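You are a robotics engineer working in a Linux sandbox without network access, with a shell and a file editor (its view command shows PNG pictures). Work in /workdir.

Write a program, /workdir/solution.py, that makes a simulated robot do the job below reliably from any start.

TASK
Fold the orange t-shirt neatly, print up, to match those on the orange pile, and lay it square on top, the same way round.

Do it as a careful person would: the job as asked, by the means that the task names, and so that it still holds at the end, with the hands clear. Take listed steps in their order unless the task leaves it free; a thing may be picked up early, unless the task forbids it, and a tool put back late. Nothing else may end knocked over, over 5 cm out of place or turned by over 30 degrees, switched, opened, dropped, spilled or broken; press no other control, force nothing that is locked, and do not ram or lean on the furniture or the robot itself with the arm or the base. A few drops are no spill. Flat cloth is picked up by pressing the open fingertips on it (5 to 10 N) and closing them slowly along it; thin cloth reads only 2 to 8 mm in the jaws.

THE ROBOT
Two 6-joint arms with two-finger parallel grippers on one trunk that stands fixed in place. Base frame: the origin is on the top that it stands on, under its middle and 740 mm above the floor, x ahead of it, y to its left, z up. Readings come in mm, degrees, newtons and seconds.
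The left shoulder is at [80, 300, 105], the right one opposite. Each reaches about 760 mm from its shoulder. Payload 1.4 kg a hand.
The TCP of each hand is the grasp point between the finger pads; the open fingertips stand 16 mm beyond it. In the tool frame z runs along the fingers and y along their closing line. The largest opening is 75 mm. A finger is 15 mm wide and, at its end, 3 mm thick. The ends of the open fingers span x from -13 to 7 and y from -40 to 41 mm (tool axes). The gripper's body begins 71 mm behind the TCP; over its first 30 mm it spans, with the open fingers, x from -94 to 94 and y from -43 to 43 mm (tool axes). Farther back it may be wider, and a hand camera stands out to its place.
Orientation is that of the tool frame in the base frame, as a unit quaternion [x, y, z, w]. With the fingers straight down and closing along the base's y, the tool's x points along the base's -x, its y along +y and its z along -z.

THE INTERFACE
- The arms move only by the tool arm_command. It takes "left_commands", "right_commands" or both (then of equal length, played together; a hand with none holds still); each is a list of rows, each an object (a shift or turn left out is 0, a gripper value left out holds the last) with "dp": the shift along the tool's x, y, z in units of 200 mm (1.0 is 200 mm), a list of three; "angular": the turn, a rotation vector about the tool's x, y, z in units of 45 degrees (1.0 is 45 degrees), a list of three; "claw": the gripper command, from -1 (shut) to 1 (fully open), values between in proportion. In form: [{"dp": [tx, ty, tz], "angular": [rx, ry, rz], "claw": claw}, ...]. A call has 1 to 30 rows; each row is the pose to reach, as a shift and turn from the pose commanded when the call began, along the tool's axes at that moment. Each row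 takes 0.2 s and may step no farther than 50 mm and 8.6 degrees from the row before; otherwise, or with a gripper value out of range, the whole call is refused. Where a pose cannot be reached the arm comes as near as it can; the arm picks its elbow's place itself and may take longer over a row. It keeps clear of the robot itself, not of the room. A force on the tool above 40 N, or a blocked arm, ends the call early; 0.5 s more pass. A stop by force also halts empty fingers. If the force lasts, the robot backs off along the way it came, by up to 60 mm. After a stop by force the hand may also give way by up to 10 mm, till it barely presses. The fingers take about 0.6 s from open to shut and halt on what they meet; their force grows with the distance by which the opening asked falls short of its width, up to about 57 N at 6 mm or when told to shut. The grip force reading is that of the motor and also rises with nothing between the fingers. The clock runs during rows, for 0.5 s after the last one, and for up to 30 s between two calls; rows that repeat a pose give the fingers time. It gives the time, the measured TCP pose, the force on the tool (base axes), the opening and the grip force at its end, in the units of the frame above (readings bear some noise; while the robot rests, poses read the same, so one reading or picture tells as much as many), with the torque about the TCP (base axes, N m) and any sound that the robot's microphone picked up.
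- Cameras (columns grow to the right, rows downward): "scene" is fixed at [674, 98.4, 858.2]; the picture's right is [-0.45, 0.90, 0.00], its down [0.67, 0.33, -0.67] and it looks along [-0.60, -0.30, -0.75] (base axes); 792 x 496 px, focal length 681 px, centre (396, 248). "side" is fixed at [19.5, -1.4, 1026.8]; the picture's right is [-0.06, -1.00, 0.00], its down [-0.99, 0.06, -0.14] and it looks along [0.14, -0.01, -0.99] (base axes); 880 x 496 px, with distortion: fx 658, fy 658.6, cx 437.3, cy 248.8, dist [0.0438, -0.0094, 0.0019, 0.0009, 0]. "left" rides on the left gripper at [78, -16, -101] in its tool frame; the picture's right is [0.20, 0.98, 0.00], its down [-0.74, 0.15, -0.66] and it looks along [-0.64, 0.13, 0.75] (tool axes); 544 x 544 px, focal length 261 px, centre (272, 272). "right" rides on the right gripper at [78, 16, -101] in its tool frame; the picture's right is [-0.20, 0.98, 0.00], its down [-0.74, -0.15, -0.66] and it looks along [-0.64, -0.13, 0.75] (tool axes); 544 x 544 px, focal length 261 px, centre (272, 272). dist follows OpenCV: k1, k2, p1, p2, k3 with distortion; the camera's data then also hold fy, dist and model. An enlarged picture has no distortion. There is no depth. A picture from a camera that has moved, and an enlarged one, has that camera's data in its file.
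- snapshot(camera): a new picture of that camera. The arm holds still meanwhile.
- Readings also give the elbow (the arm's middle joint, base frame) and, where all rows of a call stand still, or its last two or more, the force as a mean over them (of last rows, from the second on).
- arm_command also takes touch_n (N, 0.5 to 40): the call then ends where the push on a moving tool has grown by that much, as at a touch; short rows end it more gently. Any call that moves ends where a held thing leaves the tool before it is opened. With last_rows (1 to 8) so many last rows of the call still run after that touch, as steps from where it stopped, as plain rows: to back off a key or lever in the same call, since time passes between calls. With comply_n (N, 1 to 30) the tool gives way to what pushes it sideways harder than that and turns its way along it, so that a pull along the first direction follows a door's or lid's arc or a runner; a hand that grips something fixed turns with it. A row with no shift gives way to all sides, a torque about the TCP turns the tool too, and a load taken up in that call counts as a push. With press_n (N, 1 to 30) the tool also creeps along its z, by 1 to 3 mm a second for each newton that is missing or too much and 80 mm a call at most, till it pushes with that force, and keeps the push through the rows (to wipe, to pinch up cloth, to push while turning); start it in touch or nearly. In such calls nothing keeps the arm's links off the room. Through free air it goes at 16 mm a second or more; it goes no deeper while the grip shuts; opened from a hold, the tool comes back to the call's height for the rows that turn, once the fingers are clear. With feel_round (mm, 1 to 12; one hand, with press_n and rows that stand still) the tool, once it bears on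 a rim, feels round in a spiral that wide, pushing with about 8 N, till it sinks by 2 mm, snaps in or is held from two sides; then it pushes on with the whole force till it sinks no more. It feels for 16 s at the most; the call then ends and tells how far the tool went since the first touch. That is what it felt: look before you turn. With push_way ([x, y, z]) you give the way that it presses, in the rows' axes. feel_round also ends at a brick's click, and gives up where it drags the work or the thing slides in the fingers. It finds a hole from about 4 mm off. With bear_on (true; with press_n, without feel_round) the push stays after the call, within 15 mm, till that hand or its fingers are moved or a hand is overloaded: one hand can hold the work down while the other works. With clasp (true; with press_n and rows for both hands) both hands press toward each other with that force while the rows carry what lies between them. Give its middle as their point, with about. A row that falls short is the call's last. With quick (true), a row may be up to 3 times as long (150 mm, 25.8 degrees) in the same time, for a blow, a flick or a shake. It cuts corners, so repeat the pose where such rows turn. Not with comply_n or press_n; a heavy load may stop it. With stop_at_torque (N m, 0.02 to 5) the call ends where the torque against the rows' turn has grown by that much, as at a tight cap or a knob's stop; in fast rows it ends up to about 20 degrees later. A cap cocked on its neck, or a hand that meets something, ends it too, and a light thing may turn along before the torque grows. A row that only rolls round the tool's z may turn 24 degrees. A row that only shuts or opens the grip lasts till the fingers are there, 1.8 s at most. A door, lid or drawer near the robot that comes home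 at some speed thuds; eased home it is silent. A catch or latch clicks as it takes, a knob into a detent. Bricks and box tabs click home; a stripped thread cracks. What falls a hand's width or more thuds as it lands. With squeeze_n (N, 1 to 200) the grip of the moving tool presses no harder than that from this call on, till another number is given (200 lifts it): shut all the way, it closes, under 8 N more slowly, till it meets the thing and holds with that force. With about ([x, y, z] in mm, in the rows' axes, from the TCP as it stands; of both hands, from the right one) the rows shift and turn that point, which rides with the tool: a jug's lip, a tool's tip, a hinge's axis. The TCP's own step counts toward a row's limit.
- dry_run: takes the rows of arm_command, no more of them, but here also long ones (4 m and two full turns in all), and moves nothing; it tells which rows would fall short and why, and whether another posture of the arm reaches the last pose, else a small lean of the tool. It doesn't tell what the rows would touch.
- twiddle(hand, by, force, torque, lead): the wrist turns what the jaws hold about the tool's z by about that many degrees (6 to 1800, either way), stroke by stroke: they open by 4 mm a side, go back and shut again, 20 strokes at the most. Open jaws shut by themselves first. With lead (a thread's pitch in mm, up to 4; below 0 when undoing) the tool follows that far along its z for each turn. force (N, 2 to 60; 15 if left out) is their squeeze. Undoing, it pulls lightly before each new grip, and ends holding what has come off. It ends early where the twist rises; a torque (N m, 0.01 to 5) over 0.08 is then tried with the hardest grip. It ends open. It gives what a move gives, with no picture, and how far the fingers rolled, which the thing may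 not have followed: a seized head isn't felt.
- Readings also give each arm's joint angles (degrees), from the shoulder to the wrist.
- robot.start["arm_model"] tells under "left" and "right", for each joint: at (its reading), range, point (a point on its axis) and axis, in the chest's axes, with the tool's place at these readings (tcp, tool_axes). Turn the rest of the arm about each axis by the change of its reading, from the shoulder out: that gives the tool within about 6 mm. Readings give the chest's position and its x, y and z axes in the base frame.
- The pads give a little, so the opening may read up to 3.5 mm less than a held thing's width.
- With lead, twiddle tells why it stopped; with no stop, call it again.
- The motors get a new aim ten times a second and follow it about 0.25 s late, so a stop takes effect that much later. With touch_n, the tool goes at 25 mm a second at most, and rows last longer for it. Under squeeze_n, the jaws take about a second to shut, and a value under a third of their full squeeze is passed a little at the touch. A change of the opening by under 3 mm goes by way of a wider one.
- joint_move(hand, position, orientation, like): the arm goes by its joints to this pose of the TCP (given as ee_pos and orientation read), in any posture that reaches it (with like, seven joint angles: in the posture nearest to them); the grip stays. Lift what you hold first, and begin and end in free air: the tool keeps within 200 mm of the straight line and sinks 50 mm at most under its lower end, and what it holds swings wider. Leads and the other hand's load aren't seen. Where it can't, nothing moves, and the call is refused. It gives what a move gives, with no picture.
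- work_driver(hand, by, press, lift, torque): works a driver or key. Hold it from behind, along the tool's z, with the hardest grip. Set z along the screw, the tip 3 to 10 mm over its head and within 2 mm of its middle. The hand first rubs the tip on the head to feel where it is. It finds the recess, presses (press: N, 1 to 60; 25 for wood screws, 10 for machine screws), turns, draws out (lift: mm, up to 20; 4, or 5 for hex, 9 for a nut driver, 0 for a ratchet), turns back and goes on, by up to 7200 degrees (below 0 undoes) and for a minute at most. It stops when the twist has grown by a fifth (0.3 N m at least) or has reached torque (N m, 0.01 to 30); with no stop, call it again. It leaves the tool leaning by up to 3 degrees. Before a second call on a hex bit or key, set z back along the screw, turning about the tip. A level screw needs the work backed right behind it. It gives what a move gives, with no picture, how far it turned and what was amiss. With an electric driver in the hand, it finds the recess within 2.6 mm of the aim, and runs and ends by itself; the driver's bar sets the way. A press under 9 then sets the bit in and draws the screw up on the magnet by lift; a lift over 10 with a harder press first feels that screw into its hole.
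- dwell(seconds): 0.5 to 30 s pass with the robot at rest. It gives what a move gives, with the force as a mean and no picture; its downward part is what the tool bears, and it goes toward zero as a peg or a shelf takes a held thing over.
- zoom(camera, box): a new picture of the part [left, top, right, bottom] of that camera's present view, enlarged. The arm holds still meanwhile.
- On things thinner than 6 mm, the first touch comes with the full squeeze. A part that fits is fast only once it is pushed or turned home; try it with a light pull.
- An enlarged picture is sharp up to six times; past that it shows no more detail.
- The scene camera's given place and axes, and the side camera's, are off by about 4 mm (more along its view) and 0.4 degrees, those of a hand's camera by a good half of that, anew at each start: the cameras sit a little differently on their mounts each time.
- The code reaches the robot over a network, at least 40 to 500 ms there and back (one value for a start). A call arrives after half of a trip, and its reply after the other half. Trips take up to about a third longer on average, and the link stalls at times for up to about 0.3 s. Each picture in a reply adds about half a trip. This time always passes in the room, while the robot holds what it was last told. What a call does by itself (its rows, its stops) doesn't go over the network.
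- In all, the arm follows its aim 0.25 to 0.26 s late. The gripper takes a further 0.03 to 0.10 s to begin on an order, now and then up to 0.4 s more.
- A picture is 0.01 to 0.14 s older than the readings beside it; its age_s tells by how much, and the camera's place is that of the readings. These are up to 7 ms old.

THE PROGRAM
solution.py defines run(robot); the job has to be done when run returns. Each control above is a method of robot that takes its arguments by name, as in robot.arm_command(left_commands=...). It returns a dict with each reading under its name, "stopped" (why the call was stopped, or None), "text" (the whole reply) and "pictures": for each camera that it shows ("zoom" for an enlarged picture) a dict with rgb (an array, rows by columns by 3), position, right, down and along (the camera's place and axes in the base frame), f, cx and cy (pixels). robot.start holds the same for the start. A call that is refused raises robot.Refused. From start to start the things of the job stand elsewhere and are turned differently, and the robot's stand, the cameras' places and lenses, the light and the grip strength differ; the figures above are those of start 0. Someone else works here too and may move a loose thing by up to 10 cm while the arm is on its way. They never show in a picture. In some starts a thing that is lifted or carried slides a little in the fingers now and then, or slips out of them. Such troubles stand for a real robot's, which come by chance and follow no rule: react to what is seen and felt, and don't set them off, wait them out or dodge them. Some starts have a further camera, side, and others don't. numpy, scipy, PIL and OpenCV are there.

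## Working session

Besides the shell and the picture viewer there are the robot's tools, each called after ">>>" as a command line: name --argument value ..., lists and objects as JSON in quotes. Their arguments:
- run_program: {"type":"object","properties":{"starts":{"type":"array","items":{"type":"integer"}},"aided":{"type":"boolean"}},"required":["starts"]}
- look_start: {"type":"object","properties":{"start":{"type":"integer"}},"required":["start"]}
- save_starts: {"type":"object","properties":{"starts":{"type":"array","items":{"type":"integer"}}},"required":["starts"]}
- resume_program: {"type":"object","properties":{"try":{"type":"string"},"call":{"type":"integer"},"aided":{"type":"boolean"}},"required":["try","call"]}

Start 0 reads:
clock: 0.0
left_ee_pos: [398.4, 294.0, 117.4]
left_orientation: [-0.001, 1.0, -0.004, -0.001]
left_contact_force: [-0.1, -0.5, -0.2]
left_moment: [-0.01, -0.03, 0.03]
left_grip_width: 75.0
left_gripper_force: 0.0
left_joint angles: [0.6, 24.8, 0.0, 76.1, 79.2, 89.5, 0.8]
left_elbow: [191.1, 299.0, 345.0]
right_ee_pos: [397.7, -294.1, 124.8]
right_orientation: [0.0, 1.0, 0.004, -0.005]
right_contact_force: [-0.2, 0.1, 0.4]
right_moment: [0.0, -0.03, 0.0]
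right_grip_width: 75.0
right_gripper_force: 0.0
right_joint angles: [0.6, 25.3, 0.0, 73.8, 81.5, 89.5, 0.7]
right_elbow: [193.1, -298.0, 344.0]
chest position: [0.0, 0.0, 104.9]
chest axes: [[1.0, 0.0, 0.0], [0.0, 1.0, 0.0], [0.0, 0.0, 1.0]]
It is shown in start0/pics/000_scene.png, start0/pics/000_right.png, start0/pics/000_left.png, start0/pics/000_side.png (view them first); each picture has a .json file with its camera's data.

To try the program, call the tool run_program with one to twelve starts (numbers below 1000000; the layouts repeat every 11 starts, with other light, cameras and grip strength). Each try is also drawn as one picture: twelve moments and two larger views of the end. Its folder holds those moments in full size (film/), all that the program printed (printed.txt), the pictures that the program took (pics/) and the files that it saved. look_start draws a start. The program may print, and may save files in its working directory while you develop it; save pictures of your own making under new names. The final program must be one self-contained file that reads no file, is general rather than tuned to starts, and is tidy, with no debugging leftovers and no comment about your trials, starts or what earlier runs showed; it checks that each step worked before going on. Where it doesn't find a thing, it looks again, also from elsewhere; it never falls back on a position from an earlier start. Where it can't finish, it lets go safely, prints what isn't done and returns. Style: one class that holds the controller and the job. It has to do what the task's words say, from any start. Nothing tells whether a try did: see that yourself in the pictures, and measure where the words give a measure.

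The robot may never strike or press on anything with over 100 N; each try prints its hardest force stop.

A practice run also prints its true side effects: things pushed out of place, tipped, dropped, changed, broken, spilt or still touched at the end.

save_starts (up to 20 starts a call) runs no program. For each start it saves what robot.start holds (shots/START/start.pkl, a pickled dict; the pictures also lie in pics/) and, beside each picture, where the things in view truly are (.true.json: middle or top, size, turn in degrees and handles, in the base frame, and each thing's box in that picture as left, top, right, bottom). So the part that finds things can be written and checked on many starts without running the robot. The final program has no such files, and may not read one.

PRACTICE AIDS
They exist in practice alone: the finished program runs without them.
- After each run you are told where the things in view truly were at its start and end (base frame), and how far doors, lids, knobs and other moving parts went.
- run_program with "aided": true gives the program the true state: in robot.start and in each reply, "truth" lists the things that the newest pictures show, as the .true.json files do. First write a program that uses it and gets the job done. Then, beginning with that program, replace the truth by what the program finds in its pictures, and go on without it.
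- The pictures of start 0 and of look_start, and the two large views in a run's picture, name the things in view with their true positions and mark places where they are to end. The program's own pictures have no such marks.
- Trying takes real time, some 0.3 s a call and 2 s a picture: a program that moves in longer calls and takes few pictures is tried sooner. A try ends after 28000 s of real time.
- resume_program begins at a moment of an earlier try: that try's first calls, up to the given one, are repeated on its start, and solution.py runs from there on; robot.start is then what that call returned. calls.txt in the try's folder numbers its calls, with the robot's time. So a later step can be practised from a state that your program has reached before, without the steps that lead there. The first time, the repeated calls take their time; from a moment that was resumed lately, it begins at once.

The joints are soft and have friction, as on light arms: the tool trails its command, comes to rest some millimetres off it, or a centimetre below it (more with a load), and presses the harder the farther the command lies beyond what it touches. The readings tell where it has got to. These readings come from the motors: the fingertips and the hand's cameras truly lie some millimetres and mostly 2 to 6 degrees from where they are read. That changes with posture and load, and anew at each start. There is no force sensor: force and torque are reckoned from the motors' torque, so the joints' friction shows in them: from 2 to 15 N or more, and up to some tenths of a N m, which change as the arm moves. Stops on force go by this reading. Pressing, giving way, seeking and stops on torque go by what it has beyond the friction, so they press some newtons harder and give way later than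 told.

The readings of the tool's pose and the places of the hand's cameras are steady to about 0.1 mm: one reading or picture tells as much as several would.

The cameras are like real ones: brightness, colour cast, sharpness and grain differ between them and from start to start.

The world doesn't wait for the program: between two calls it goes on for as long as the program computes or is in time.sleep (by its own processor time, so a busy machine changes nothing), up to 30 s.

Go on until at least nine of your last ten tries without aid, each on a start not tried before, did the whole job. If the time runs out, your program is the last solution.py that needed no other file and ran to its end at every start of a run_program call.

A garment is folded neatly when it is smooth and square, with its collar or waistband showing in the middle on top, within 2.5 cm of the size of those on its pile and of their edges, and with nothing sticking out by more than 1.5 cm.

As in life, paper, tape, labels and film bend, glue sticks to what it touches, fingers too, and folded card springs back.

```bash
cd /workdir; ls -laR . | head -60; cat start0/pics/*.json; nproc; free -g
```

```text
.:
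total 16
drwxr-xr-x  4 agent agent 4096 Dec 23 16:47 .
drwxr-xr-x 22 root  root  4096 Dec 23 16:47 ..
drwxr-xr-x  2 agent agent 4096 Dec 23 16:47 pics
drwxr-xr-x  3 agent agent 4096 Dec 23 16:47 start0

./pics:
total 8
drwxr-xr-x 2 agent agent 4096 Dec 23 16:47 .
drwxr-xr-x 4 agent agent 4096 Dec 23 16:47 ..

./start0:
total 12
drwxr-xr-x 3 agent agent 4096 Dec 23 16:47 .
drwxr-xr-x 4 agent agent 4096 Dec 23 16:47 ..
drwxr-xr-x 2 agent agent 4096 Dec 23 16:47 pics

./start0/pics:
total 1716
drwxr-xr-x 2 agent agent   4096 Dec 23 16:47 .
drwxr-xr-x 3 agent agent   4096 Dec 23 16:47 ..
-rw-r--r-- 1 agent agent    194 Jan  1  1970 000_left.json
-rw-r--r-- 1 agent agent 389105 Jan  1  1970 000_left.png
-rw-r--r-- 1 agent agent    197 Jan  1  1970 000_right.json
-rw-r--r-- 1 agent agent 286288 Jan  1  1970 000_right.png
-rw-r--r-- 1 agent agent    193 Jan  1  1970 000_scene.json
-rw-r--r-- 1 agent agent 535645 Jan  1  1970 000_scene.png
-rw-r--r-- 1 agent agent    273 Jan  1  1970 000_side.json
-rw-r--r-- 1 agent agent 519066 Jan  1  1970 000_side.png
{"position": [319.4, 277.5, 217.6], "right": [-0.2064, 0.9784, -0.0093], "down": [0.7382, 0.1619, 0.655], "along": [0.6423, 0.1283, -0.7556], "f": 260.8, "cx": 272.0, "cy": 272.0, "age_s": 0.02}{"position": [319.9, -278.6, 225.4], "right": [0.2021, 0.9794, 0.0072], "down": [0.7447, -0.1584, 0.6484], "along": [0.6361, -0.1256, -0.7613], "f": 260.8, "cx": 272.0, "cy": 272.0, "age_s": 0.033}{"position": [674.0, 98.4, 858.2], "right": [-0.4461, 0.895, 0.0], "down": [0.6684, 0.3331, -0.6651], "along": [-0.5952, -0.2967, -0.7468], "f": 681.4, "cx": 396.0, "cy": 248.0, "age_s": 0.027}{"position": [19.5, -1.4, 1026.8], "right": [-0.0643, -0.9979, 0.0], "down": [-0.9884, 0.0637, -0.1381], "along": [0.1378, -0.0089, -0.9904], "f": 658.0,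 "cx": 437.3, "cy": 248.8, "fy": 658.6, "dist": [0.0438, -0.0094, 0.0019, 0.0009, 0], "model": "radial", "age_s": 0.025}2
               total        used        free      shared  buff/cache   available
Mem:               3           0           3           0           0           3
Swap:              0           0           0
```

View /workdir/start0/pics/000_scene.png

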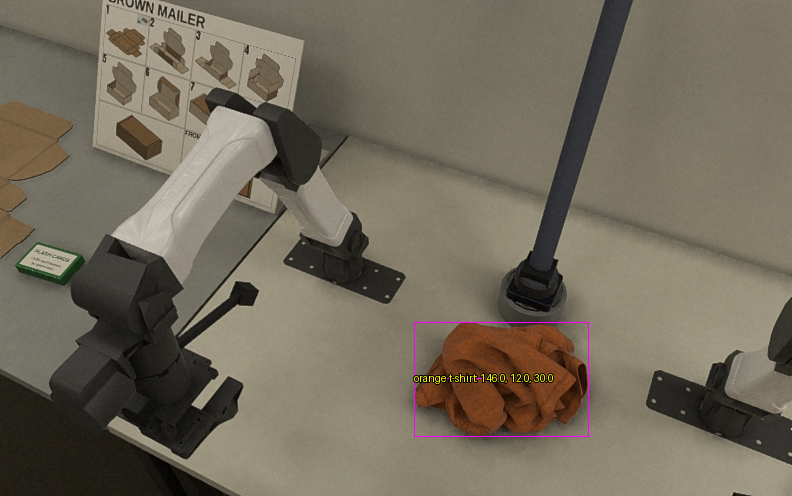

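View /workdir/start0/pics/000_side.png

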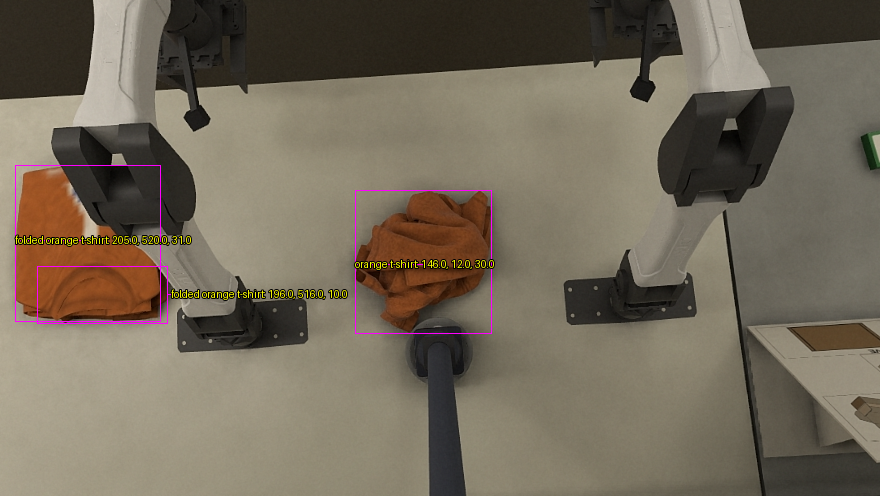

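View /workdir/start0/pics/000_left.png

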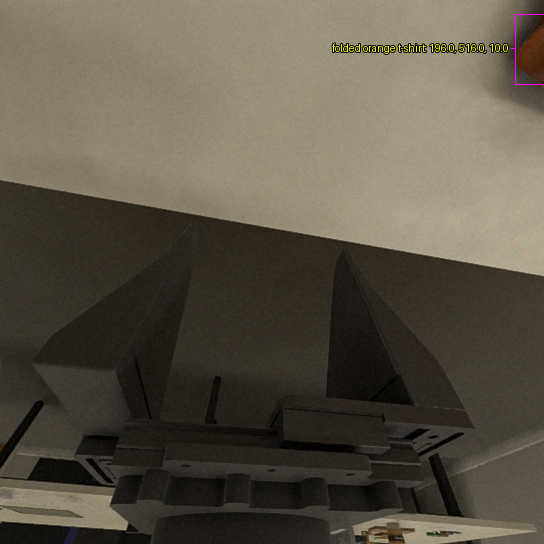

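View /workdir/start0/pics/000_right.png

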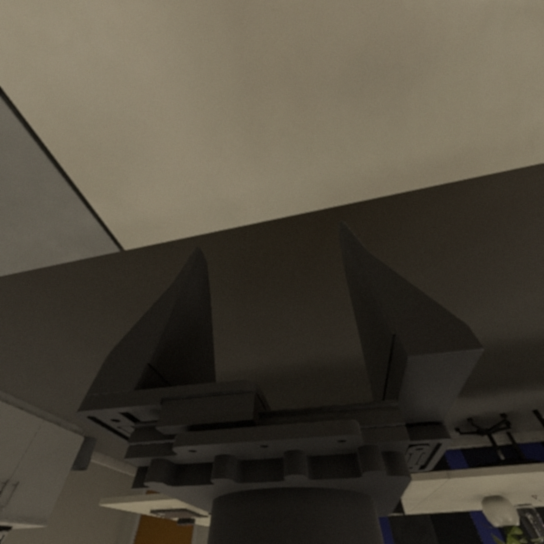

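>>> save_starts --starts '[0,1,2,3,4,5,6,7,8,9,10,11,12,13,14,15,16,17,18,19]'

```text
shots/0: start.pkl, pics/000_scene.true.json, pics/000_right.true.json, pics/000_left.true.json, pics/000_side.true.json
shots/1: start.pkl, pics/000_scene.true.json, pics/000_right.true.json, pics/000_left.true.json, pics/000_side.true.json
shots/2: start.pkl, pics/000_scene.true.json, pics/000_right.true.json, pics/000_left.true.json, pics/000_side.true.json
shots/3: start.pkl, pics/000_scene.true.json, pics/000_right.true.json, pics/000_left.true.json, pics/000_side.true.json
shots/4: start.pkl, pics/000_scene.true.json, pics/000_right.true.json, pics/000_left.true.json, pics/000_side.true.json
shots/5: start.pkl, pics/000_scene.true.json, pics/000_right.true.json, pics/000_left.true.json, pics/000_side.true.json
shots/6: start.pkl, pics/000_scene.true.json, pics/000_right.true.json, pics/000_left.true.json, pics/000_side.true.json
shots/7: start.pkl, pics/000_scene.true.json, pics/000_right.true.json, pics/000_left.true.json, pics/000_side.true.json
shots/8: start.pkl, pics/000_scene.true.json, pics/000_right.true.json, pics/000_left.true.json, pics/000_side.true.json
shots/9: start.pkl, pics/000_scene.true.json, pics/000_right.true.json, pics/000_left.true.json, pics/000_side.true.json
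shots/10: start.pkl, pics/000_scene.true.json, pics/000_right.true.json, pics/000_left.true.json, pics/000_side.true.json
shots/11: start.pkl, pics/000_scene.true.json, pics/000_right.true.json, pics/000_left.true.json, pics/000_side.true.json
shots/12: start.pkl, pics/000_scene.true.json, pics/000_right.true.json, pics/000_left.true.json, pics/000_side.true.json
shots/13: start.pkl, pics/000_scene.true.json, pics/000_right.true.json, pics/000_left.true.json, pics/000_side.true.json
shots/14: start.pkl, pics/000_scene.true.json, pics/000_right.true.json, pics/000_left.true.json, pics/000_side.true.json
shots/15: start.pkl, pics/000_scene.true.json, pics/000_right.true.json, pics/000_left.true.json, pics/000_side.true.json
shots/16: start.pkl, pics/000_scene.true.json, pics/000_right.true.json, pics/000_left.true.json, pics/000_side.true.json
shots/17: start.pkl, pics/000_scene.true.json, pics/000_right.true.json, pics/000_left.true.json, pics/000_side.true.json
shots/18: start.pkl, pics/000_scene.true.json, pics/000_right.true.json, pics/000_left.true.json, pics/000_side.true.json
shots/19: start.pkl, pics/000_scene.true.json, pics/000_right.true.json, pics/000_left.true.json, pics/000_side.true.json
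```

```bash
cd /workdir; ls shots/1 shots/1/pics; cat shots/0/pics/*side.true.json; echo; python3 -c "
import pickle
d=pickle.load(open('shots/0/start.pkl','rb'))
for k,v in d.items():
    if k!='pictures': print(k,':',v)
print({k:{kk:(vv if kk!='rgb' else vv.shape) for kk,vv in v.items()} for k,v in d['pictures'].items()})
"; python3 -V; pip list 2>/dev/null; which gcc g++ cc clang
```

```text
shots/1:
pics
start.pkl

shots/1/pics:
000_left.json
000_left.png
000_left.true.json
000_right.json
000_right.png
000_right.true.json
000_scene.json
000_scene.png
000_scene.true.json
000_side.json
000_side.png
000_side.true.json
{"time_s": 0.0, "things": [{"name": "orange t-shirt", "centre": [146.0, 12.0, 30.0], "corners": [[243.0, -80.0, 15.0], [152.0, 118.0, 13.0], [31.0, 43.0, 6.0], [150.0, -89.0, 9.0]], "top_z": 88.0, "own_corners": [[224.0, -6.0, 2.0], [156.0, 41.0, 4.0], [154.0, 98.0, 1.0], [205.0, -75.0, 1.0]], "lies_open": 0.18, "neck": [46.0, 32.0, 9.0], "box": [355, 190, 491, 333]}, {"name": "folded orange t-shirt", "centre": [205.0, 520.0, 31.0], "size": [215.0, 244.0, 21.0], "yaw": 90.0, "tilt": 0, "foot_top_z": [21.0, 41.0], "box": [15, 165, 160, 321]}, {"name": "folded orange t-shirt", "centre": [196.0, 516.0, 10.0], "size": [215.0, 244.0, 21.0], "yaw": 88.0, "tilt": 0, "foot_top_z": [-2.0, 22.0], "box": [37, 266, 167, 323]}]}
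stopped : None
text : clock: 0.0
left_ee_pos: [398.4, 294.0, 117.4]
left_orientation: [-0.001, 1.0, -0.004, -0.001]
left_contact_force: [-0.1, -0.5, -0.2]
left_moment: [-0.01, -0.03, 0.03]
left_grip_width: 75.0
left_gripper_force: 0.0
left_joint angles: [0.6, 24.8, 0.0, 76.1, 79.2, 89.5, 0.8]
left_elbow: [191.1, 299.0, 345.0]
right_ee_pos: [397.7, -294.1, 124.8]
right_orientation: [0.0, 1.0, 0.004, -0.005]
right_contact_force: [-0.2, 0.1, 0.4]
right_moment: [0.0, -0.03, 0.0]
right_grip_width: 75.0
right_gripper_force: 0.0
right_joint angles: [0.6, 25.3, 0.0, 73.8, 81.5, 89.5, 0.7]
right_elbow: [193.1, -298.0, 344.0]
chest position: [0.0, 0.0, 104.9]
chest axes: [[1.0, 0.0, 0.0], [0.0, 1.0, 0.0], [0.0, 0.0, 1.0]]
clock : 0.0
left_ee_pos : [398.4, 294.0, 117.4]
left_orientation : [-0.001, 1.0, -0.004, -0.001]
left_contact_force : [-0.1, -0.5, -0.2]
left_moment : [-0.01, -0.03, 0.03]
left_grip_width : 75.0
left_gripper_force : 0.0
left_joint angles : [0.6, 24.8, 0.0, 76.1, 79.2, 89.5, 0.8]
left_elbow : [191.1, 299.0, 345.0]
right_ee_pos : [397.7, -294.1, 124.8]
right_orientation : [0.0, 1.0, 0.004, -0.005]
right_contact_force : [-0.2, 0.1, 0.4]
right_moment : [0.0, -0.03, 0.0]
right_grip_width : 75.0
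right_gripper_force : 0.0
right_joint angles : [0.6, 25.3, 0.0, 73.8, 81.5, 89.5, 0.7]
right_elbow : [193.1, -298.0, 344.0]
chest position : [0.0, 0.0, 104.9]
chest axes : [[1.0, 0.0, 0.0], [0.0, 1.0, 0.0], [0.0, 0.0, 1.0]]
arm_model : {'left': {'at': [0.64, 24.76, 0.0, 76.13, 79.15, 89.46, 0.78], 'range': [[-148.0, 173.0], [-88.0, 118.0], [0.0, 0.0], [2.0, 175.0], [-88.0, 88.0], [2.0, 178.0], [-118.0, 118.0]], 'point': [[60.0, 300.0, -40.9], [80.0, 299.7, 0.0], [80.0, 299.7, 0.0], [190.6, 298.5, 239.8], [442.5, 295.7, 252.4], [481.9, 295.3, 178.3], [442.4, 295.4, 143.1]], 'axis': [[0.0, 0.0, -1.0], [0.0113, 0.9999, 0.0], [0.0, 0.0, 0.0], [0.0113, 0.9999, 0.0], [0.0113, 0.9999, 0.0], [0.9999, -0.0113, -0.0008], [0.0009, 0.0094, 1.0]], 'slides': [False, False, False, False, False, False, False], 'tcp': [398.3, 294.0, 12.1], 'tool_axes': [[-1.0, -0.0023, 0.0009], [-0.0023, 1.0, -0.0094], [-0.0009, -0.0094, -1.0]]}, 'right': {'at': [0.64, 25.28, 0.0, 73.75, 81.54, 89.45, 0.67], 'range': [[-148.0, 173.0], [-88.0, 118.0], [0.0, 0.0], [2.0, 175.0], [-88.0, 88.0], [2.0, 178.0], [-118.0, 118.0]], 'point': [[60.0, -300.0, -40.9], [80.0, -299.8, 0.0], [80.0, -299.8, 0.0], [192.7, -298.5, 238.7], [444.1, -295.7, 259.5], [482.9, -295.3, 185.1], [443.0, -295.4, 150.2]], 'axis': [[0.0, 0.0, 1.0], [-0.0112, 0.9999, 0.0], [0.0, 0.0, 0.0], [-0.0112, 0.9999, 0.0], [-0.0112, 0.9999, 0.0], [-0.9999, -0.0112, 0.01], [-0.0101, 0.0094, -0.9999]], 'slides': [False, False, False, False, False, False, False], 'tcp': [397.7, -294.1, 19.7], 'tool_axes': [[-1.0, 0.0005, 0.0101], [0.0006, 1.0, 0.0094], [-0.0101, 0.0094, -0.9999]]}}
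{'scene': {'position': array([674. ,  98.4, 858.2]), 'right': array([-0.4461,  0.895 ,  0.    ]), 'down': array([ 0.6684,  0.3331, -0.6651]), 'along': array([-0.5952, -0.2967, -0.7468]), 'f': 681.4, 'cx': 396.0, 'cy': 248.0, 'age_s': 0.027, 'rgb': (496, 792, 3)}, 'right': {'position': array([ 319.9, -278.6,  225.4]), 'right': array([0.2021, 0.9794, 0.0072]), 'down': array([ 0.7447, -0.1584,  0.6484]), 'along': array([ 0.6361, -0.1256, -0.7613]), 'f': 260.8, 'cx': 272.0, 'cy': 272.0, 'age_s': 0.033, 'rgb': (544, 544, 3)}, 'left': {'position': array([319.4, 277.5, 217.6]), 'right': array([-0.2064,  0.9784, -0.0093]), 'down': array([0.7382, 0.1619, 0.655 ]), 'along': array([ 0.6423,  0.1283, -0.7556]), 'f': 260.8, 'cx': 272.0, 'cy': 272.0, 'age_s': 0.02, 'rgb': (544, 544, 3)}, 'side': {'position': array([  19.5,   -1.4, 1026.8]), 'right': array([-0.0643, -0.9979,  0.    ]), 'down': array([-0.9884,  0.0637, -0.1381]), 'along': array([ 0.1378, -0.0089, -0.9904]), 'f': 658.0, 'cx': 437.3, 'cy': 248.8, 'fy': 658.6, 'dist': array([ 0.0438, -0.0094,  0.0019,  0.0009,  0.    ]), 'model': 'radial', 'age_s': 0.025, 'rgb': (496, 880, 3)}}
Python 3.13.15which: no gcc in (/usr/local/sbin:/usr/local/bin:/usr/sbin:/usr/bin:/sbin:/bin)
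which: no g++ in (/usr/local/sbin:/usr/local/bin:/usr/sbin:/usr/bin:/sbin:/bin)
which: no cc in (/usr/local/sbin:/usr/local/bin:/usr/sbin:/usr/bin:/sbin:/bin)
which: no clang in (/usr/local/sbin:/usr/local/bin:/usr/sbin:/usr/bin:/sbin:/bin)
```

```bash
cd /workdir; mkdir -p v; python3 -c "
import pickle,cv2,numpy as np,json
for cam in ['scene','side']:
  ims=[]
  for s in range(20):
    d=pickle.load(open(f'shots/{s}/start.pkl','rb'))
    p=d['pictures'].get(cam)
    if p is None:
        im=np.zeros((248,440,3),np.uint8); print(s,cam,'none')
    else:
        print(s,cam,p['rgb'].shape,np.round(p['position']),np.round(p['along'],2),p['f'])
        im=cv2.resize(p['rgb'][...,::-1],(440,248),interpolation=cv2.INTER_AREA)
    cv2.putText(im,str(s),(5,25),0,0.9,(0,255,0),2)
    ims.append(im)
  cv2.imwrite(f'v/{cam}.png',np.vstack([np.hstack(ims[i*4:i*4+4]) for i in range(5)]))
"
```

```text
0 scene (496, 792, 3) [674.  98. 858.] [-0.6  -0.3  -0.75] 681.4
1 scene (496, 792, 3) [148. 510. 859.] [ 0.03 -0.58 -0.82] 602.8
2 scene (496, 792, 3) [-137. -621.  648.] [ 0.43  0.7  -0.58] 681.4
3 scene (496, 792, 3) [ 97. 578. 797.] [ 0.11 -0.66 -0.74] 681.4
4 scene (496, 792, 3) [ 132. -485.  860.] [ 0.09  0.55 -0.83] 667.6
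5 scene (496, 792, 3) [-289. -487.  694.] [ 0.61  0.53 -0.59] 681.4
6 scene (496, 792, 3) [ -74. -580.  744.] [ 0.34  0.66 -0.68] 681.4
7 scene (496, 792, 3) [ -4. 663. 665.] [ 0.27 -0.78 -0.57] 681.4
8 scene (496, 792, 3) [189. 494. 866.] [-0.03 -0.53 -0.85] 610.5
9 scene (496, 792, 3) [ -96. -569.  741.] [ 0.37  0.64 -0.67] 681.4
10 scene (496, 792, 3) [-115. -716. 1089.] [ 0.28  0.58 -0.76] 681.4
11 scene (496, 792, 3) [-35. 586. 764.] [ 0.27 -0.66 -0.7 ] 681.4
12 scene (496, 792, 3) [ -19. -657. 1166.] [ 0.18  0.54 -0.82] 681.4
13 scene (496, 792, 3) [ -41. -494.  828.] [ 0.31  0.56 -0.77] 681.4
14 scene (496, 792, 3) [ -35. -508.  832.] [ 0.29  0.58 -0.76] 681.4
15 scene (496, 792, 3) [ 725. -103.  818.] [-0.63  0.3  -0.71] 681.4
16 scene (496, 792, 3) [ 26. 611. 748.] [ 0.21 -0.71 -0.67] 681.4
17 scene (496, 792, 3) [-52. 612. 718.] [ 0.32 -0.72 -0.62] 681.4
18 scene (496, 792, 3) [  -6. -582.  765.] [ 0.25  0.65 -0.72] 681.4
19 scene (496, 792, 3) [ 47. 893. 960.] [ 0.13 -0.74 -0.66] 681.4
0 side (496, 880, 3) [ 2.000e+01 -1.000e+00  1.027e+03] [ 0.14 -0.01 -0.99] 658.0
1 side (496, 880, 3) [ 137.  -89. 1029.] [ 0.12  0.15 -0.98] 658.0
2 side (496, 880, 3) [  70. -133. 1013.] [ 0.22  0.12 -0.97] 658.0
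3 side (496, 880, 3) [ 299.   22. 1026.] [-0.06  0.07 -1.  ] 427.3
4 side (496, 880, 3) [  83.   54. 1365.] [ 0.17  0.   -0.98] 658.0
5 side (496, 880, 3) [  85.  -84. 1026.] [ 0.07  0.08 -0.99] 458.1
6 side (496, 880, 3) [  23.  104. 1014.] [ 0.21 -0.05 -0.98] 638.7
7 side (496, 880, 3) [ 212.  135. 1020.] [-0.05 -0.1  -0.99] 510.3
8 side (496, 880, 3) [ 263. -160. 1011.] [ 0.03  0.19 -0.98] 585.3
9 side (496, 880, 3) [ 109.  -25. 1030.] [ 0.2   0.03 -0.98] 443.4
10 side (496, 880, 3) [ 275. -107. 1018.] [ 0.02  0.14 -0.99] 570.5
11 side (496, 880, 3) [ 241.   26. 1036.] [-0.06 -0.11 -0.99] 392.8
12 side (496, 880, 3) [ -53.   -2. 1004.] [ 0.23 -0.   -0.97] 658.0
13 side (496, 880, 3) [ 243.   46. 1027.] [-0.09 -0.07 -0.99] 439.9
14 side (496, 880, 3) [ 264.    8. 1031.] [ 0.01  0.02 -1.  ] 401.9
15 side (496, 880, 3) [  29.  -92. 1000.] [ 0.26  0.03 -0.97] 629.4
16 side (496, 880, 3) [ 138. -155. 1019.] [ 0.06  0.21 -0.98] 636.2
17 side (496, 880, 3) [ 350. -187.  993.] [-0.09  0.28 -0.96] 411.3
18 side (496, 880, 3) [ 133.   98. 1025.] [ 0.16 -0.09 -0.98] 509.3
19 side (496, 880, 3) [  49.  114. 1014.] [ 0.15 -0.07 -0.99] 551.2
```

View /workdir/v/scene.png

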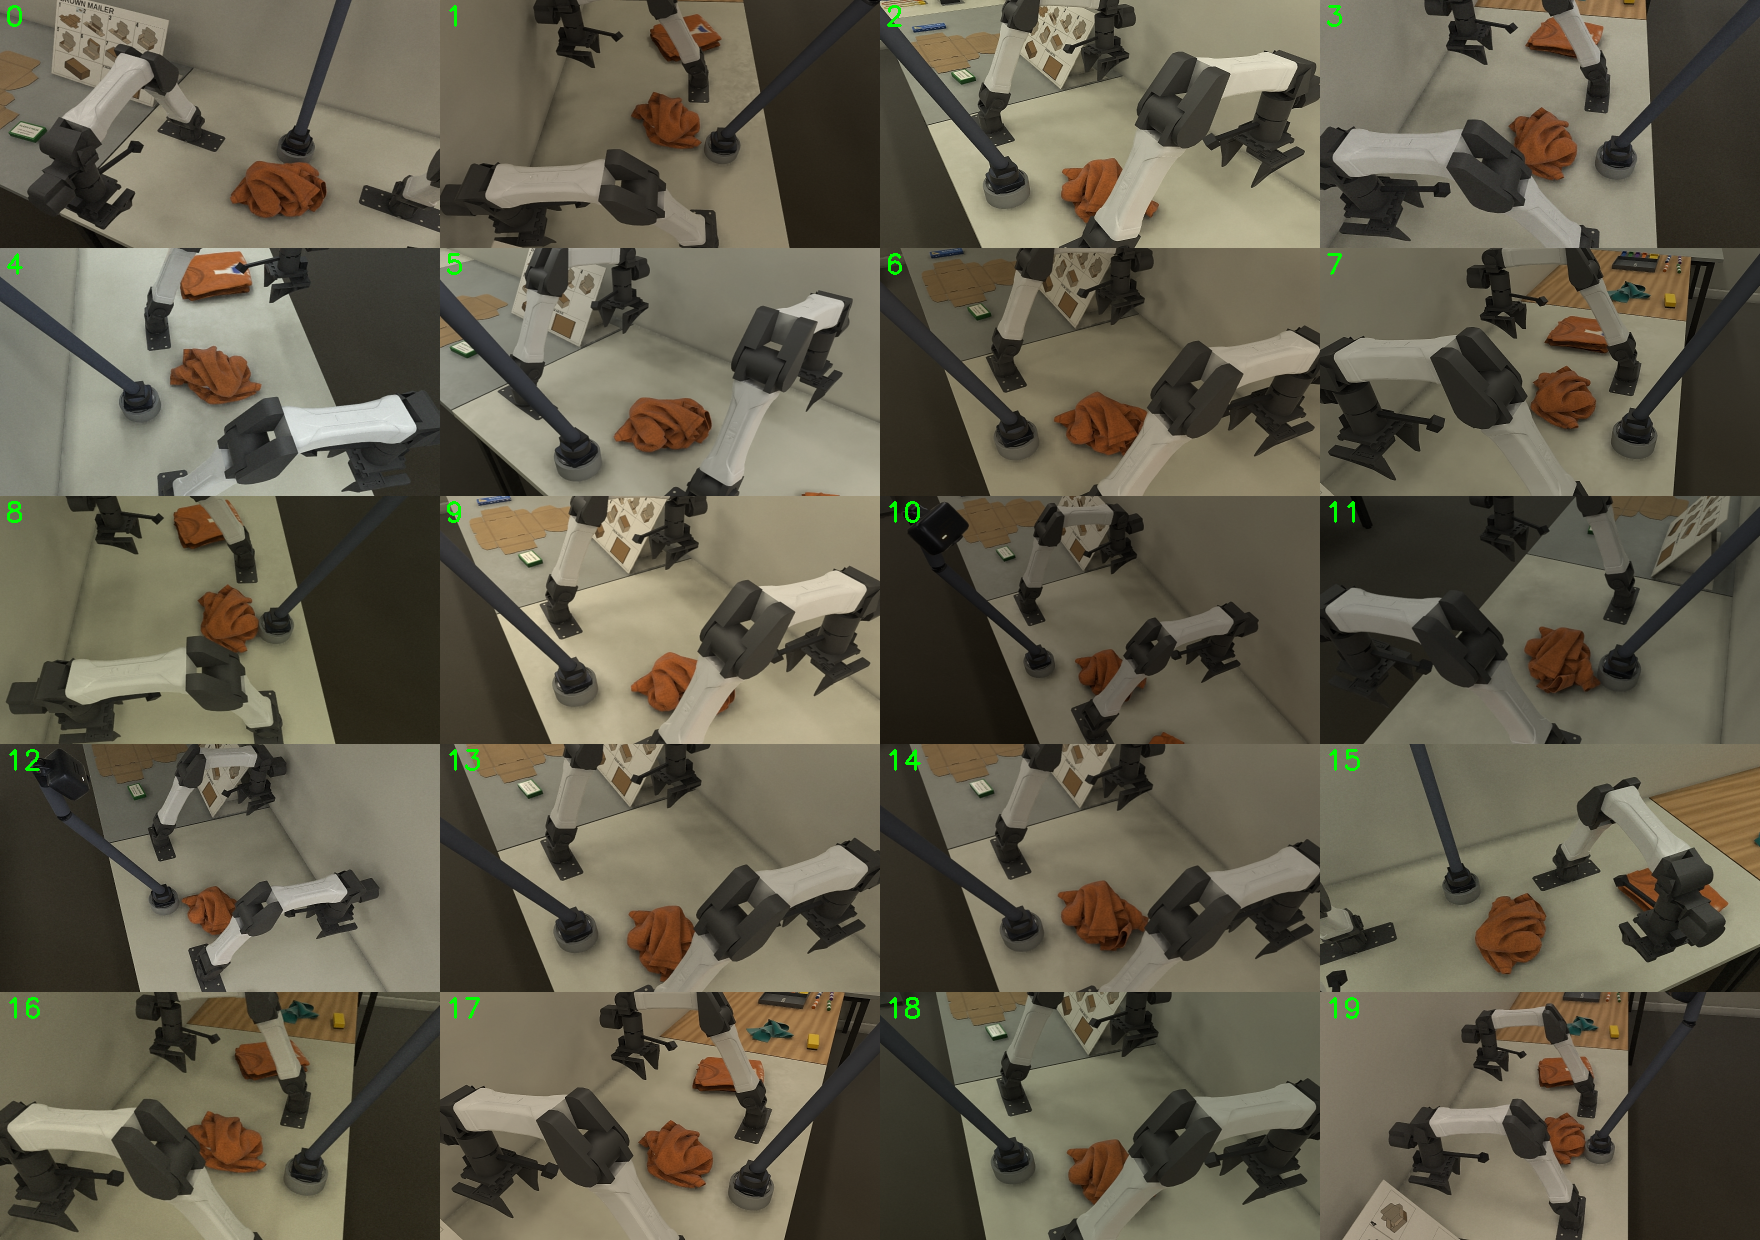

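View /workdir/v/side.png

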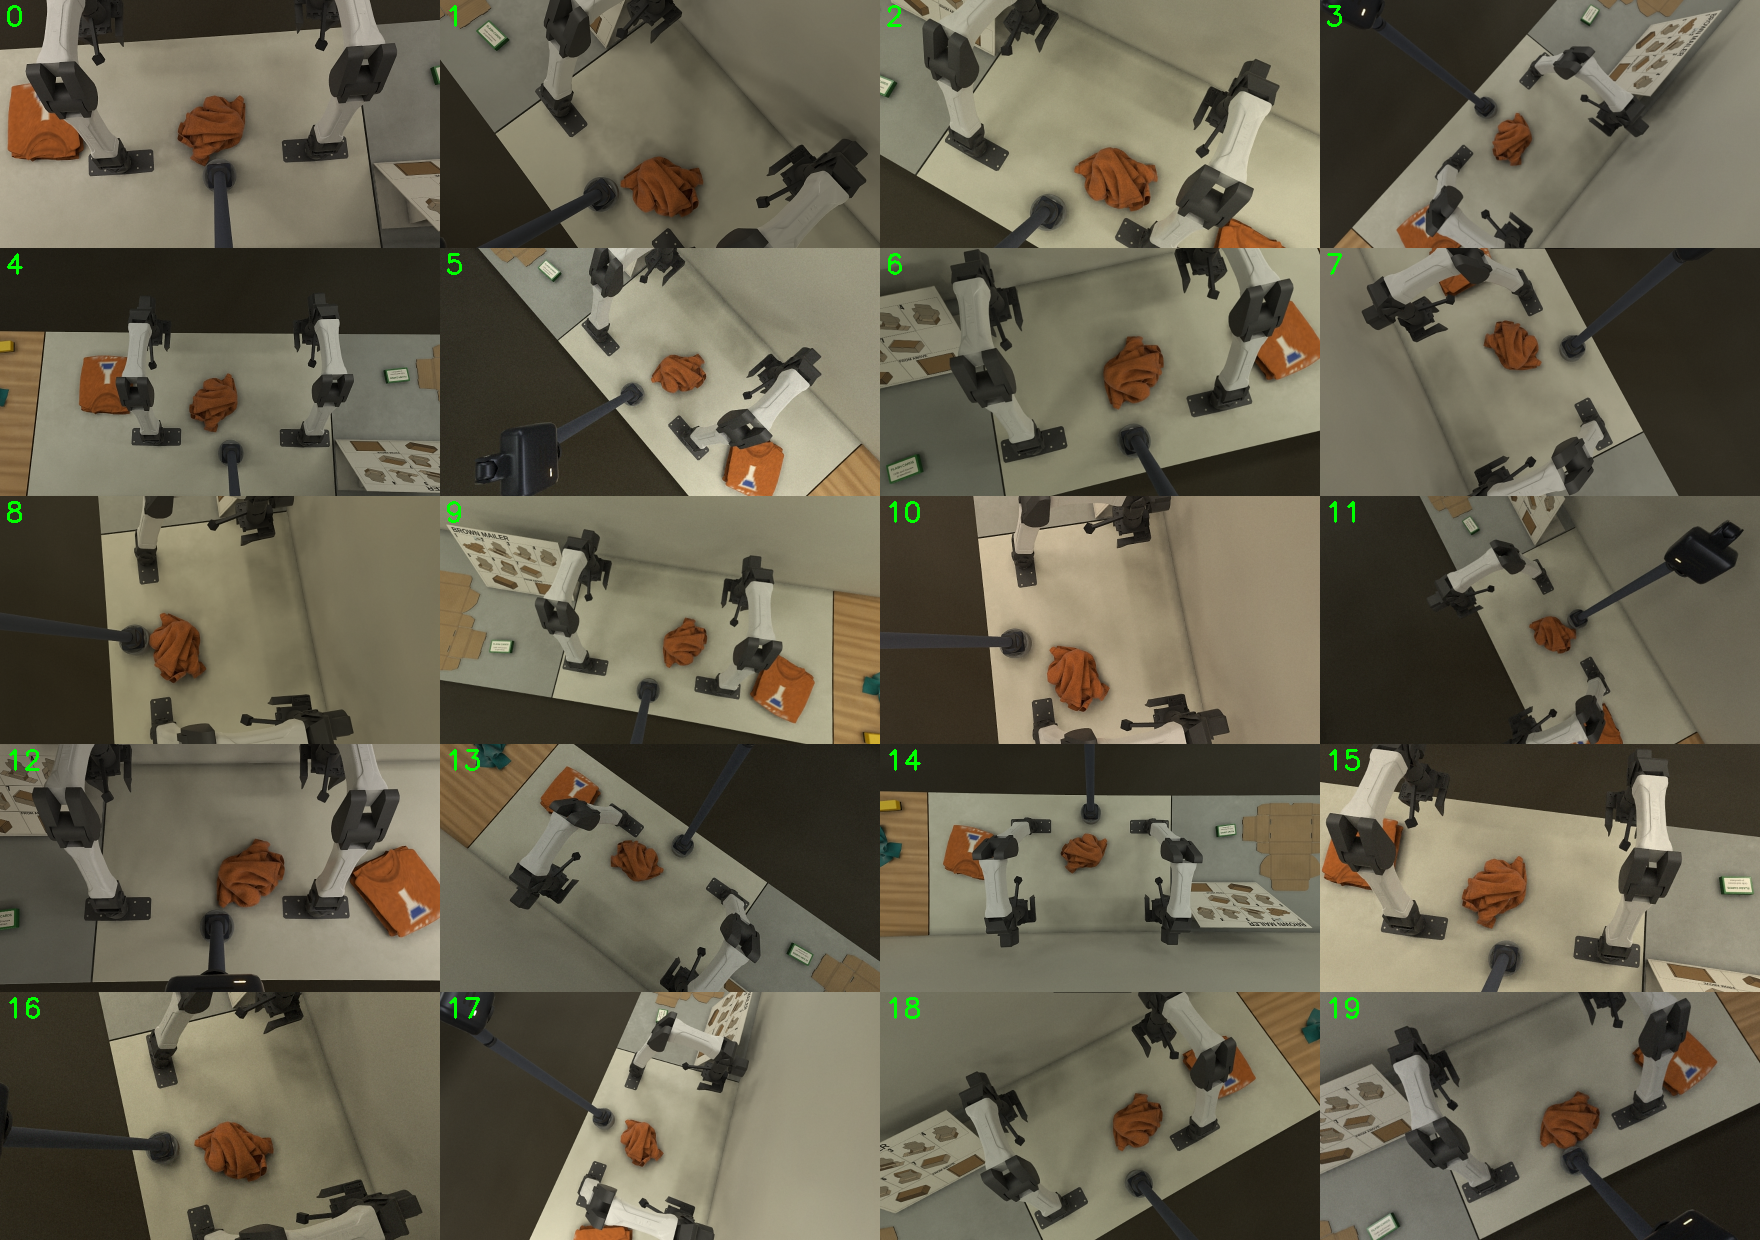

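```bash
cd /workdir; python3 -c "
import json
for s in range(20):
    seen={}
    for c in ['side','scene']:
        for t in json.load(open(f'shots/{s}/pics/000_{c}.true.json'))['things']:
            t.pop('box'); seen[json.dumps(t)]=t
    print(s)
    for t in seen.values():
        if t['name']=='orange t-shirt': print('   ',t['centre'],t.get('top_z'),t.get('lies_open'))
        else: print('   ',t['name'],t.get('centre'),t.get('size'),t.get('yaw'))
"; python3 -c "
import sys,pkgutil
print([m.name for m in pkgutil.iter_modules() if 'site-packages' in str(m.module_finder)])
import cv2,numpy,scipy;print(cv2.__version__,numpy.__version__,scipy.__version__)"; lscpu | head -20
```

```text
['OpenGL', 'PIL', 'absl', 'etils', 'fsspec', 'glfw', 'importlib_resources', 'mujoco', 'numpy', 'scipy', 'typing_extensions', 'zipp']
4.12.0 2.3.5 1.16.1Traceback (most recent call last):
  File "<string>", line 7, in <module>
    t.pop('box'); seen[json.dumps(t)]=t
    ~~~~~^^^^^^^
KeyError: 'box'
bash: lscpu: command not found
```

>>> look_start --start 9

```text
clock: 0.0
left_ee_pos: [397.2, 294.0, 116.5]
left_orientation: [-0.003, 1.0, -0.006, -0.003]
left_contact_force: [0.3, -0.2, -0.5]
left_moment: [-0.01, 0.01, -0.01]
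left_grip_width: 74.9
left_gripper_force: 0.1
left_joint angles: [0.5, 24.8, 0.0, 76.3, 79.2, 89.3, 0.8]
left_elbow: [191.0, 299.2, 345.1]
right_ee_pos: [396.9, -294.3, 125.0]
right_orientation: [0.003, 1.0, 0.006, -0.007]
right_contact_force: [-0.2, 0.6, 0.2]
right_moment: [-0.02, -0.03, -0.01]
right_grip_width: 74.9
right_gripper_force: 0.0
right_joint angles: [0.5, 25.3, 0.0, 73.7, 81.7, 89.3, 0.8]
right_elbow: [193.2, -299.0, 344.0]
chest position: [0.0, -0.0, 105.0]
chest axes: [[1.0, 0.0, 0.0], [0.0, 1.0, 0.0], [0.0, 0.0, 1.0]]
pictures: runs/002_start9/pics/000_scene.png, runs/002_start9/pics/000_right.png, runs/002_start9/pics/000_left.png, runs/002_start9/pics/000_side.png
```

View /workdir/runs/002_start9/pics/000_side.png

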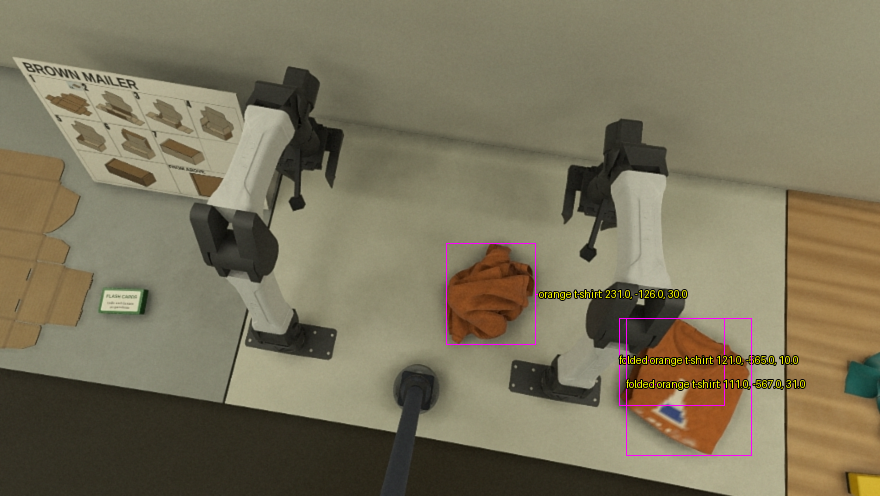

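>>> save_starts --starts '[20,21,22,23,24,25,26,27,28,29,30,31,32,33,34,35,36,37,38,39]'

```text
shots/20: start.pkl, pics/000_scene.true.json, pics/000_right.true.json, pics/000_left.true.json, pics/000_side.true.json
shots/21: start.pkl, pics/000_scene.true.json, pics/000_right.true.json, pics/000_left.true.json, pics/000_side.true.json
shots/22: start.pkl, pics/000_scene.true.json, pics/000_right.true.json, pics/000_left.true.json, pics/000_side.true.json
shots/23: start.pkl, pics/000_scene.true.json, pics/000_right.true.json, pics/000_left.true.json, pics/000_side.true.json
shots/24: start.pkl, pics/000_scene.true.json, pics/000_right.true.json, pics/000_left.true.json, pics/000_side.true.json
shots/25: start.pkl, pics/000_scene.true.json, pics/000_right.true.json, pics/000_left.true.json, pics/000_side.true.json
shots/26: start.pkl, pics/000_scene.true.json, pics/000_right.true.json, pics/000_left.true.json, pics/000_side.true.json
shots/27: start.pkl, pics/000_scene.true.json, pics/000_right.true.json, pics/000_left.true.json, pics/000_side.true.json
shots/28: start.pkl, pics/000_scene.true.json, pics/000_right.true.json, pics/000_left.true.json, pics/000_side.true.json
shots/29: start.pkl, pics/000_scene.true.json, pics/000_right.true.json, pics/000_left.true.json, pics/000_side.true.json
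shots/30: start.pkl, pics/000_scene.true.json, pics/000_right.true.json, pics/000_left.true.json, pics/000_side.true.json
shots/31: start.pkl, pics/000_scene.true.json, pics/000_right.true.json, pics/000_left.true.json, pics/000_side.true.json
shots/32: start.pkl, pics/000_scene.true.json, pics/000_right.true.json, pics/000_left.true.json, pics/000_side.true.json
shots/33: start.pkl, pics/000_scene.true.json, pics/000_right.true.json, pics/000_left.true.json, pics/000_side.true.json
shots/34: start.pkl, pics/000_scene.true.json, pics/000_right.true.json, pics/000_left.true.json, pics/000_side.true.json
shots/35: start.pkl, pics/000_scene.true.json, pics/000_right.true.json, pics/000_left.true.json, pics/000_side.true.json
shots/36: start.pkl, pics/000_scene.true.json, pics/000_right.true.json, pics/000_left.true.json, pics/000_side.true.json
shots/37: start.pkl, pics/000_scene.true.json, pics/000_right.true.json, pics/000_left.true.json, pics/000_side.true.json
shots/38: start.pkl, pics/000_scene.true.json, pics/000_right.true.json, pics/000_left.true.json, pics/000_side.true.json
shots/39: start.pkl, pics/000_scene.true.json, pics/000_right.true.json, pics/000_left.true.json, pics/000_side.true.json
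```

```bash
cd /workdir; mkdir -p dev; cat > dev/util.py <<'E'
import pickle,cv2,numpy as np,json
def load(s): return pickle.load(open(f'/workdir/shots/{s}/start.pkl','rb'))
def proj(p,P):
    d=np.asarray(P,float)-p['position']
    z=d@np.asarray(p['along']); x=d@np.asarray(p['right'])/z; y=d@np.asarray(p['down'])/z
    if p.get('dist') is not None:
        k1,k2,p1,p2,k3=p['dist']; r=x*x+y*y; g=1+k1*r+k2*r*r+k3*r**3
        x,y=x*g+2*p1*x*y+p2*(r+2*x*x), y*g+p1*(r+2*y*y)+2*p2*x*y
        z=np.where(r>2.5,-1,z)
    u=p['cx']+p['f']*x; v=p['cy']+p.get('fy',p['f'])*y
    return np.where(z>0,u,-1e4),np.where(z>0,v,-1e4)
def ortho(p,x0=-350,x1=650,y0=-850,y1=850,res=2,z=0):
    xs=np.arange(x1,x0,-res); ys=np.arange(y1,y0,-res)
    X,Y=np.meshgrid(xs,ys,indexing='ij')
    u,v=proj(p,np.stack([X,Y,0*X+z],-1))
    return cv2.remap(np.ascontiguousarray(p['rgb'][...,::-1]),u.astype('f4'),v.astype('f4'),cv2.INTER_LINEAR)
def grid(im,x1=650,y1=850,res=2,step=100):
    h,w=im.shape[:2]
    for x in range(-1000,1000,step):
        r=int((x1-x)/res)
        if 0<=r<h: im[r,::4]=(0,255,0) ; cv2.putText(im,str(x),(0,r),0,0.35,(0,255,255),1)
    for y in range(-1000,1000,step):
        c=int((y1-y)/res)
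        if 0<=c<w: im[::4,c]=(0,255,0); cv2.putText(im,str(y),(c,h-3),0,0.35,(0,255,255),1)
    return im
E
python3 -c "
import sys;sys.path.insert(0,'dev')
from util import *
for s in range(20,40):
    d=load(s); print(s,[ (k,np.round(p['position']).tolist(),p['f'],p['rgb'].shape[:2],p.get('model')) for k,p in d['pictures'].items() if k in('side','scene')])
ims=[]
for s in [0,4,9,14,5,3]:
    im=grid(ortho(load(s)['pictures']['side'])); cv2.putText(im,str(s),(40,30),0,1,(0,0,255),2); ims.append(im)
cv2.imwrite('v/a.png',np.vstack([np.hstack(ims[i*2:i*2+2]) for i in range(3)]))
"
```

```text
20 [('scene', [98.0, 552.0, 817.0], 681.4, (496, 792), None), ('side', [362.0, -184.0, 990.0], 658.0, (496, 880), 'radial')]
21 [('scene', [98.0, 687.0, 1154.0], 681.4, (496, 792), None), ('side', [71.0, 41.0, 1022.0], 458.2, (496, 880), 'radial')]
22 [('scene', [-75.0, 621.0, 708.0], 681.4, (496, 792), None), ('side', [210.0, 87.0, 1034.0], 623.6, (496, 880), 'radial')]
23 [('scene', [232.0, 493.0, 869.0], 545.1, (496, 792), None), ('side', [62.0, -95.0, 1022.0], 554.4, (496, 880), 'radial')]
24 [('scene', [-48.0, -447.0, 861.0], 681.4, (496, 792), None), ('side', [311.0, 22.0, 1020.0], 500.7, (496, 880), 'radial')]
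25 [('scene', [184.0, 489.0, 876.0], 615.1, (496, 792), None), ('side', [16.0, -138.0, 1011.0], 637.1, (496, 880), 'radial')]
26 [('scene', [-61.0, 602.0, 693.0], 681.4, (496, 792), None), ('side', [211.0, -70.0, 1019.0], 480.0, (496, 880), 'radial')]
27 [('scene', [20.0, 641.0, 709.0], 681.4, (496, 792), None), ('side', [26.0, 53.0, 1020.0], 480.7, (496, 880), 'radial')]
28 [('scene', [111.0, 558.0, 816.0], 670.7, (496, 792), None), ('side', [102.0, -154.0, 1017.0], 658.0, (496, 880), 'radial')]
29 [('scene', [-23.0, 617.0, 718.0], 681.4, (496, 792), None), ('side', [-85.0, 7.0, 990.0], 658.0, (496, 880), 'radial')]
30 [('scene', [92.0, 621.0, 744.0], 681.4, (496, 792), None), ('side', [-9.0, -46.0, 1010.0], 592.8, (496, 880), 'radial')]
31 [('scene', [126.0, 516.0, 850.0], 662.8, (496, 792), None), ('side', [395.0, -253.0, 962.0], 658.0, (496, 880), 'radial')]
32 [('scene', [-237.0, -548.0, 658.0], 681.4, (496, 792), None), ('side', [-23.0, 144.0, 991.0], 658.0, (496, 880), 'radial')]
33 [('scene', [8.0, -528.0, 832.0], 681.4, (496, 792), None), ('side', [443.0, -118.0, 983.0], 658.0, (496, 880), 'radial')]
34 [('scene', [-460.0, -77.0, 739.0], 681.4, (496, 792), None), ('side', [335.0, 164.0, 1001.0], 474.3, (496, 880), 'radial')]
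35 [('scene', [85.0, 682.0, 661.0], 681.4, (496, 792), None), ('side', [228.0, 126.0, 1020.0], 518.8, (496, 880), 'radial')]
36 [('scene', [-282.0, -494.0, 698.0], 681.4, (496, 792), None), ('side', [360.0, 123.0, 1005.0], 389.4, (496, 880), 'radial')]
37 [('scene', [126.0, -672.0, 1157.0], 681.4, (496, 792), None), ('side', [-42.0, -8.0, 986.0], 658.0, (496, 880), 'radial')]
38 [('scene', [-323.0, -538.0, 598.0], 681.4, (496, 792), None), ('side', [-20.0, -57.0, 1010.0], 591.0, (496, 880), 'radial')]
39 [('scene', [-7.0, -629.0, 714.0], 681.4, (496, 792), None), ('side', [351.0, 41.0, 1014.0], 409.7, (496, 880), 'radial')]
```

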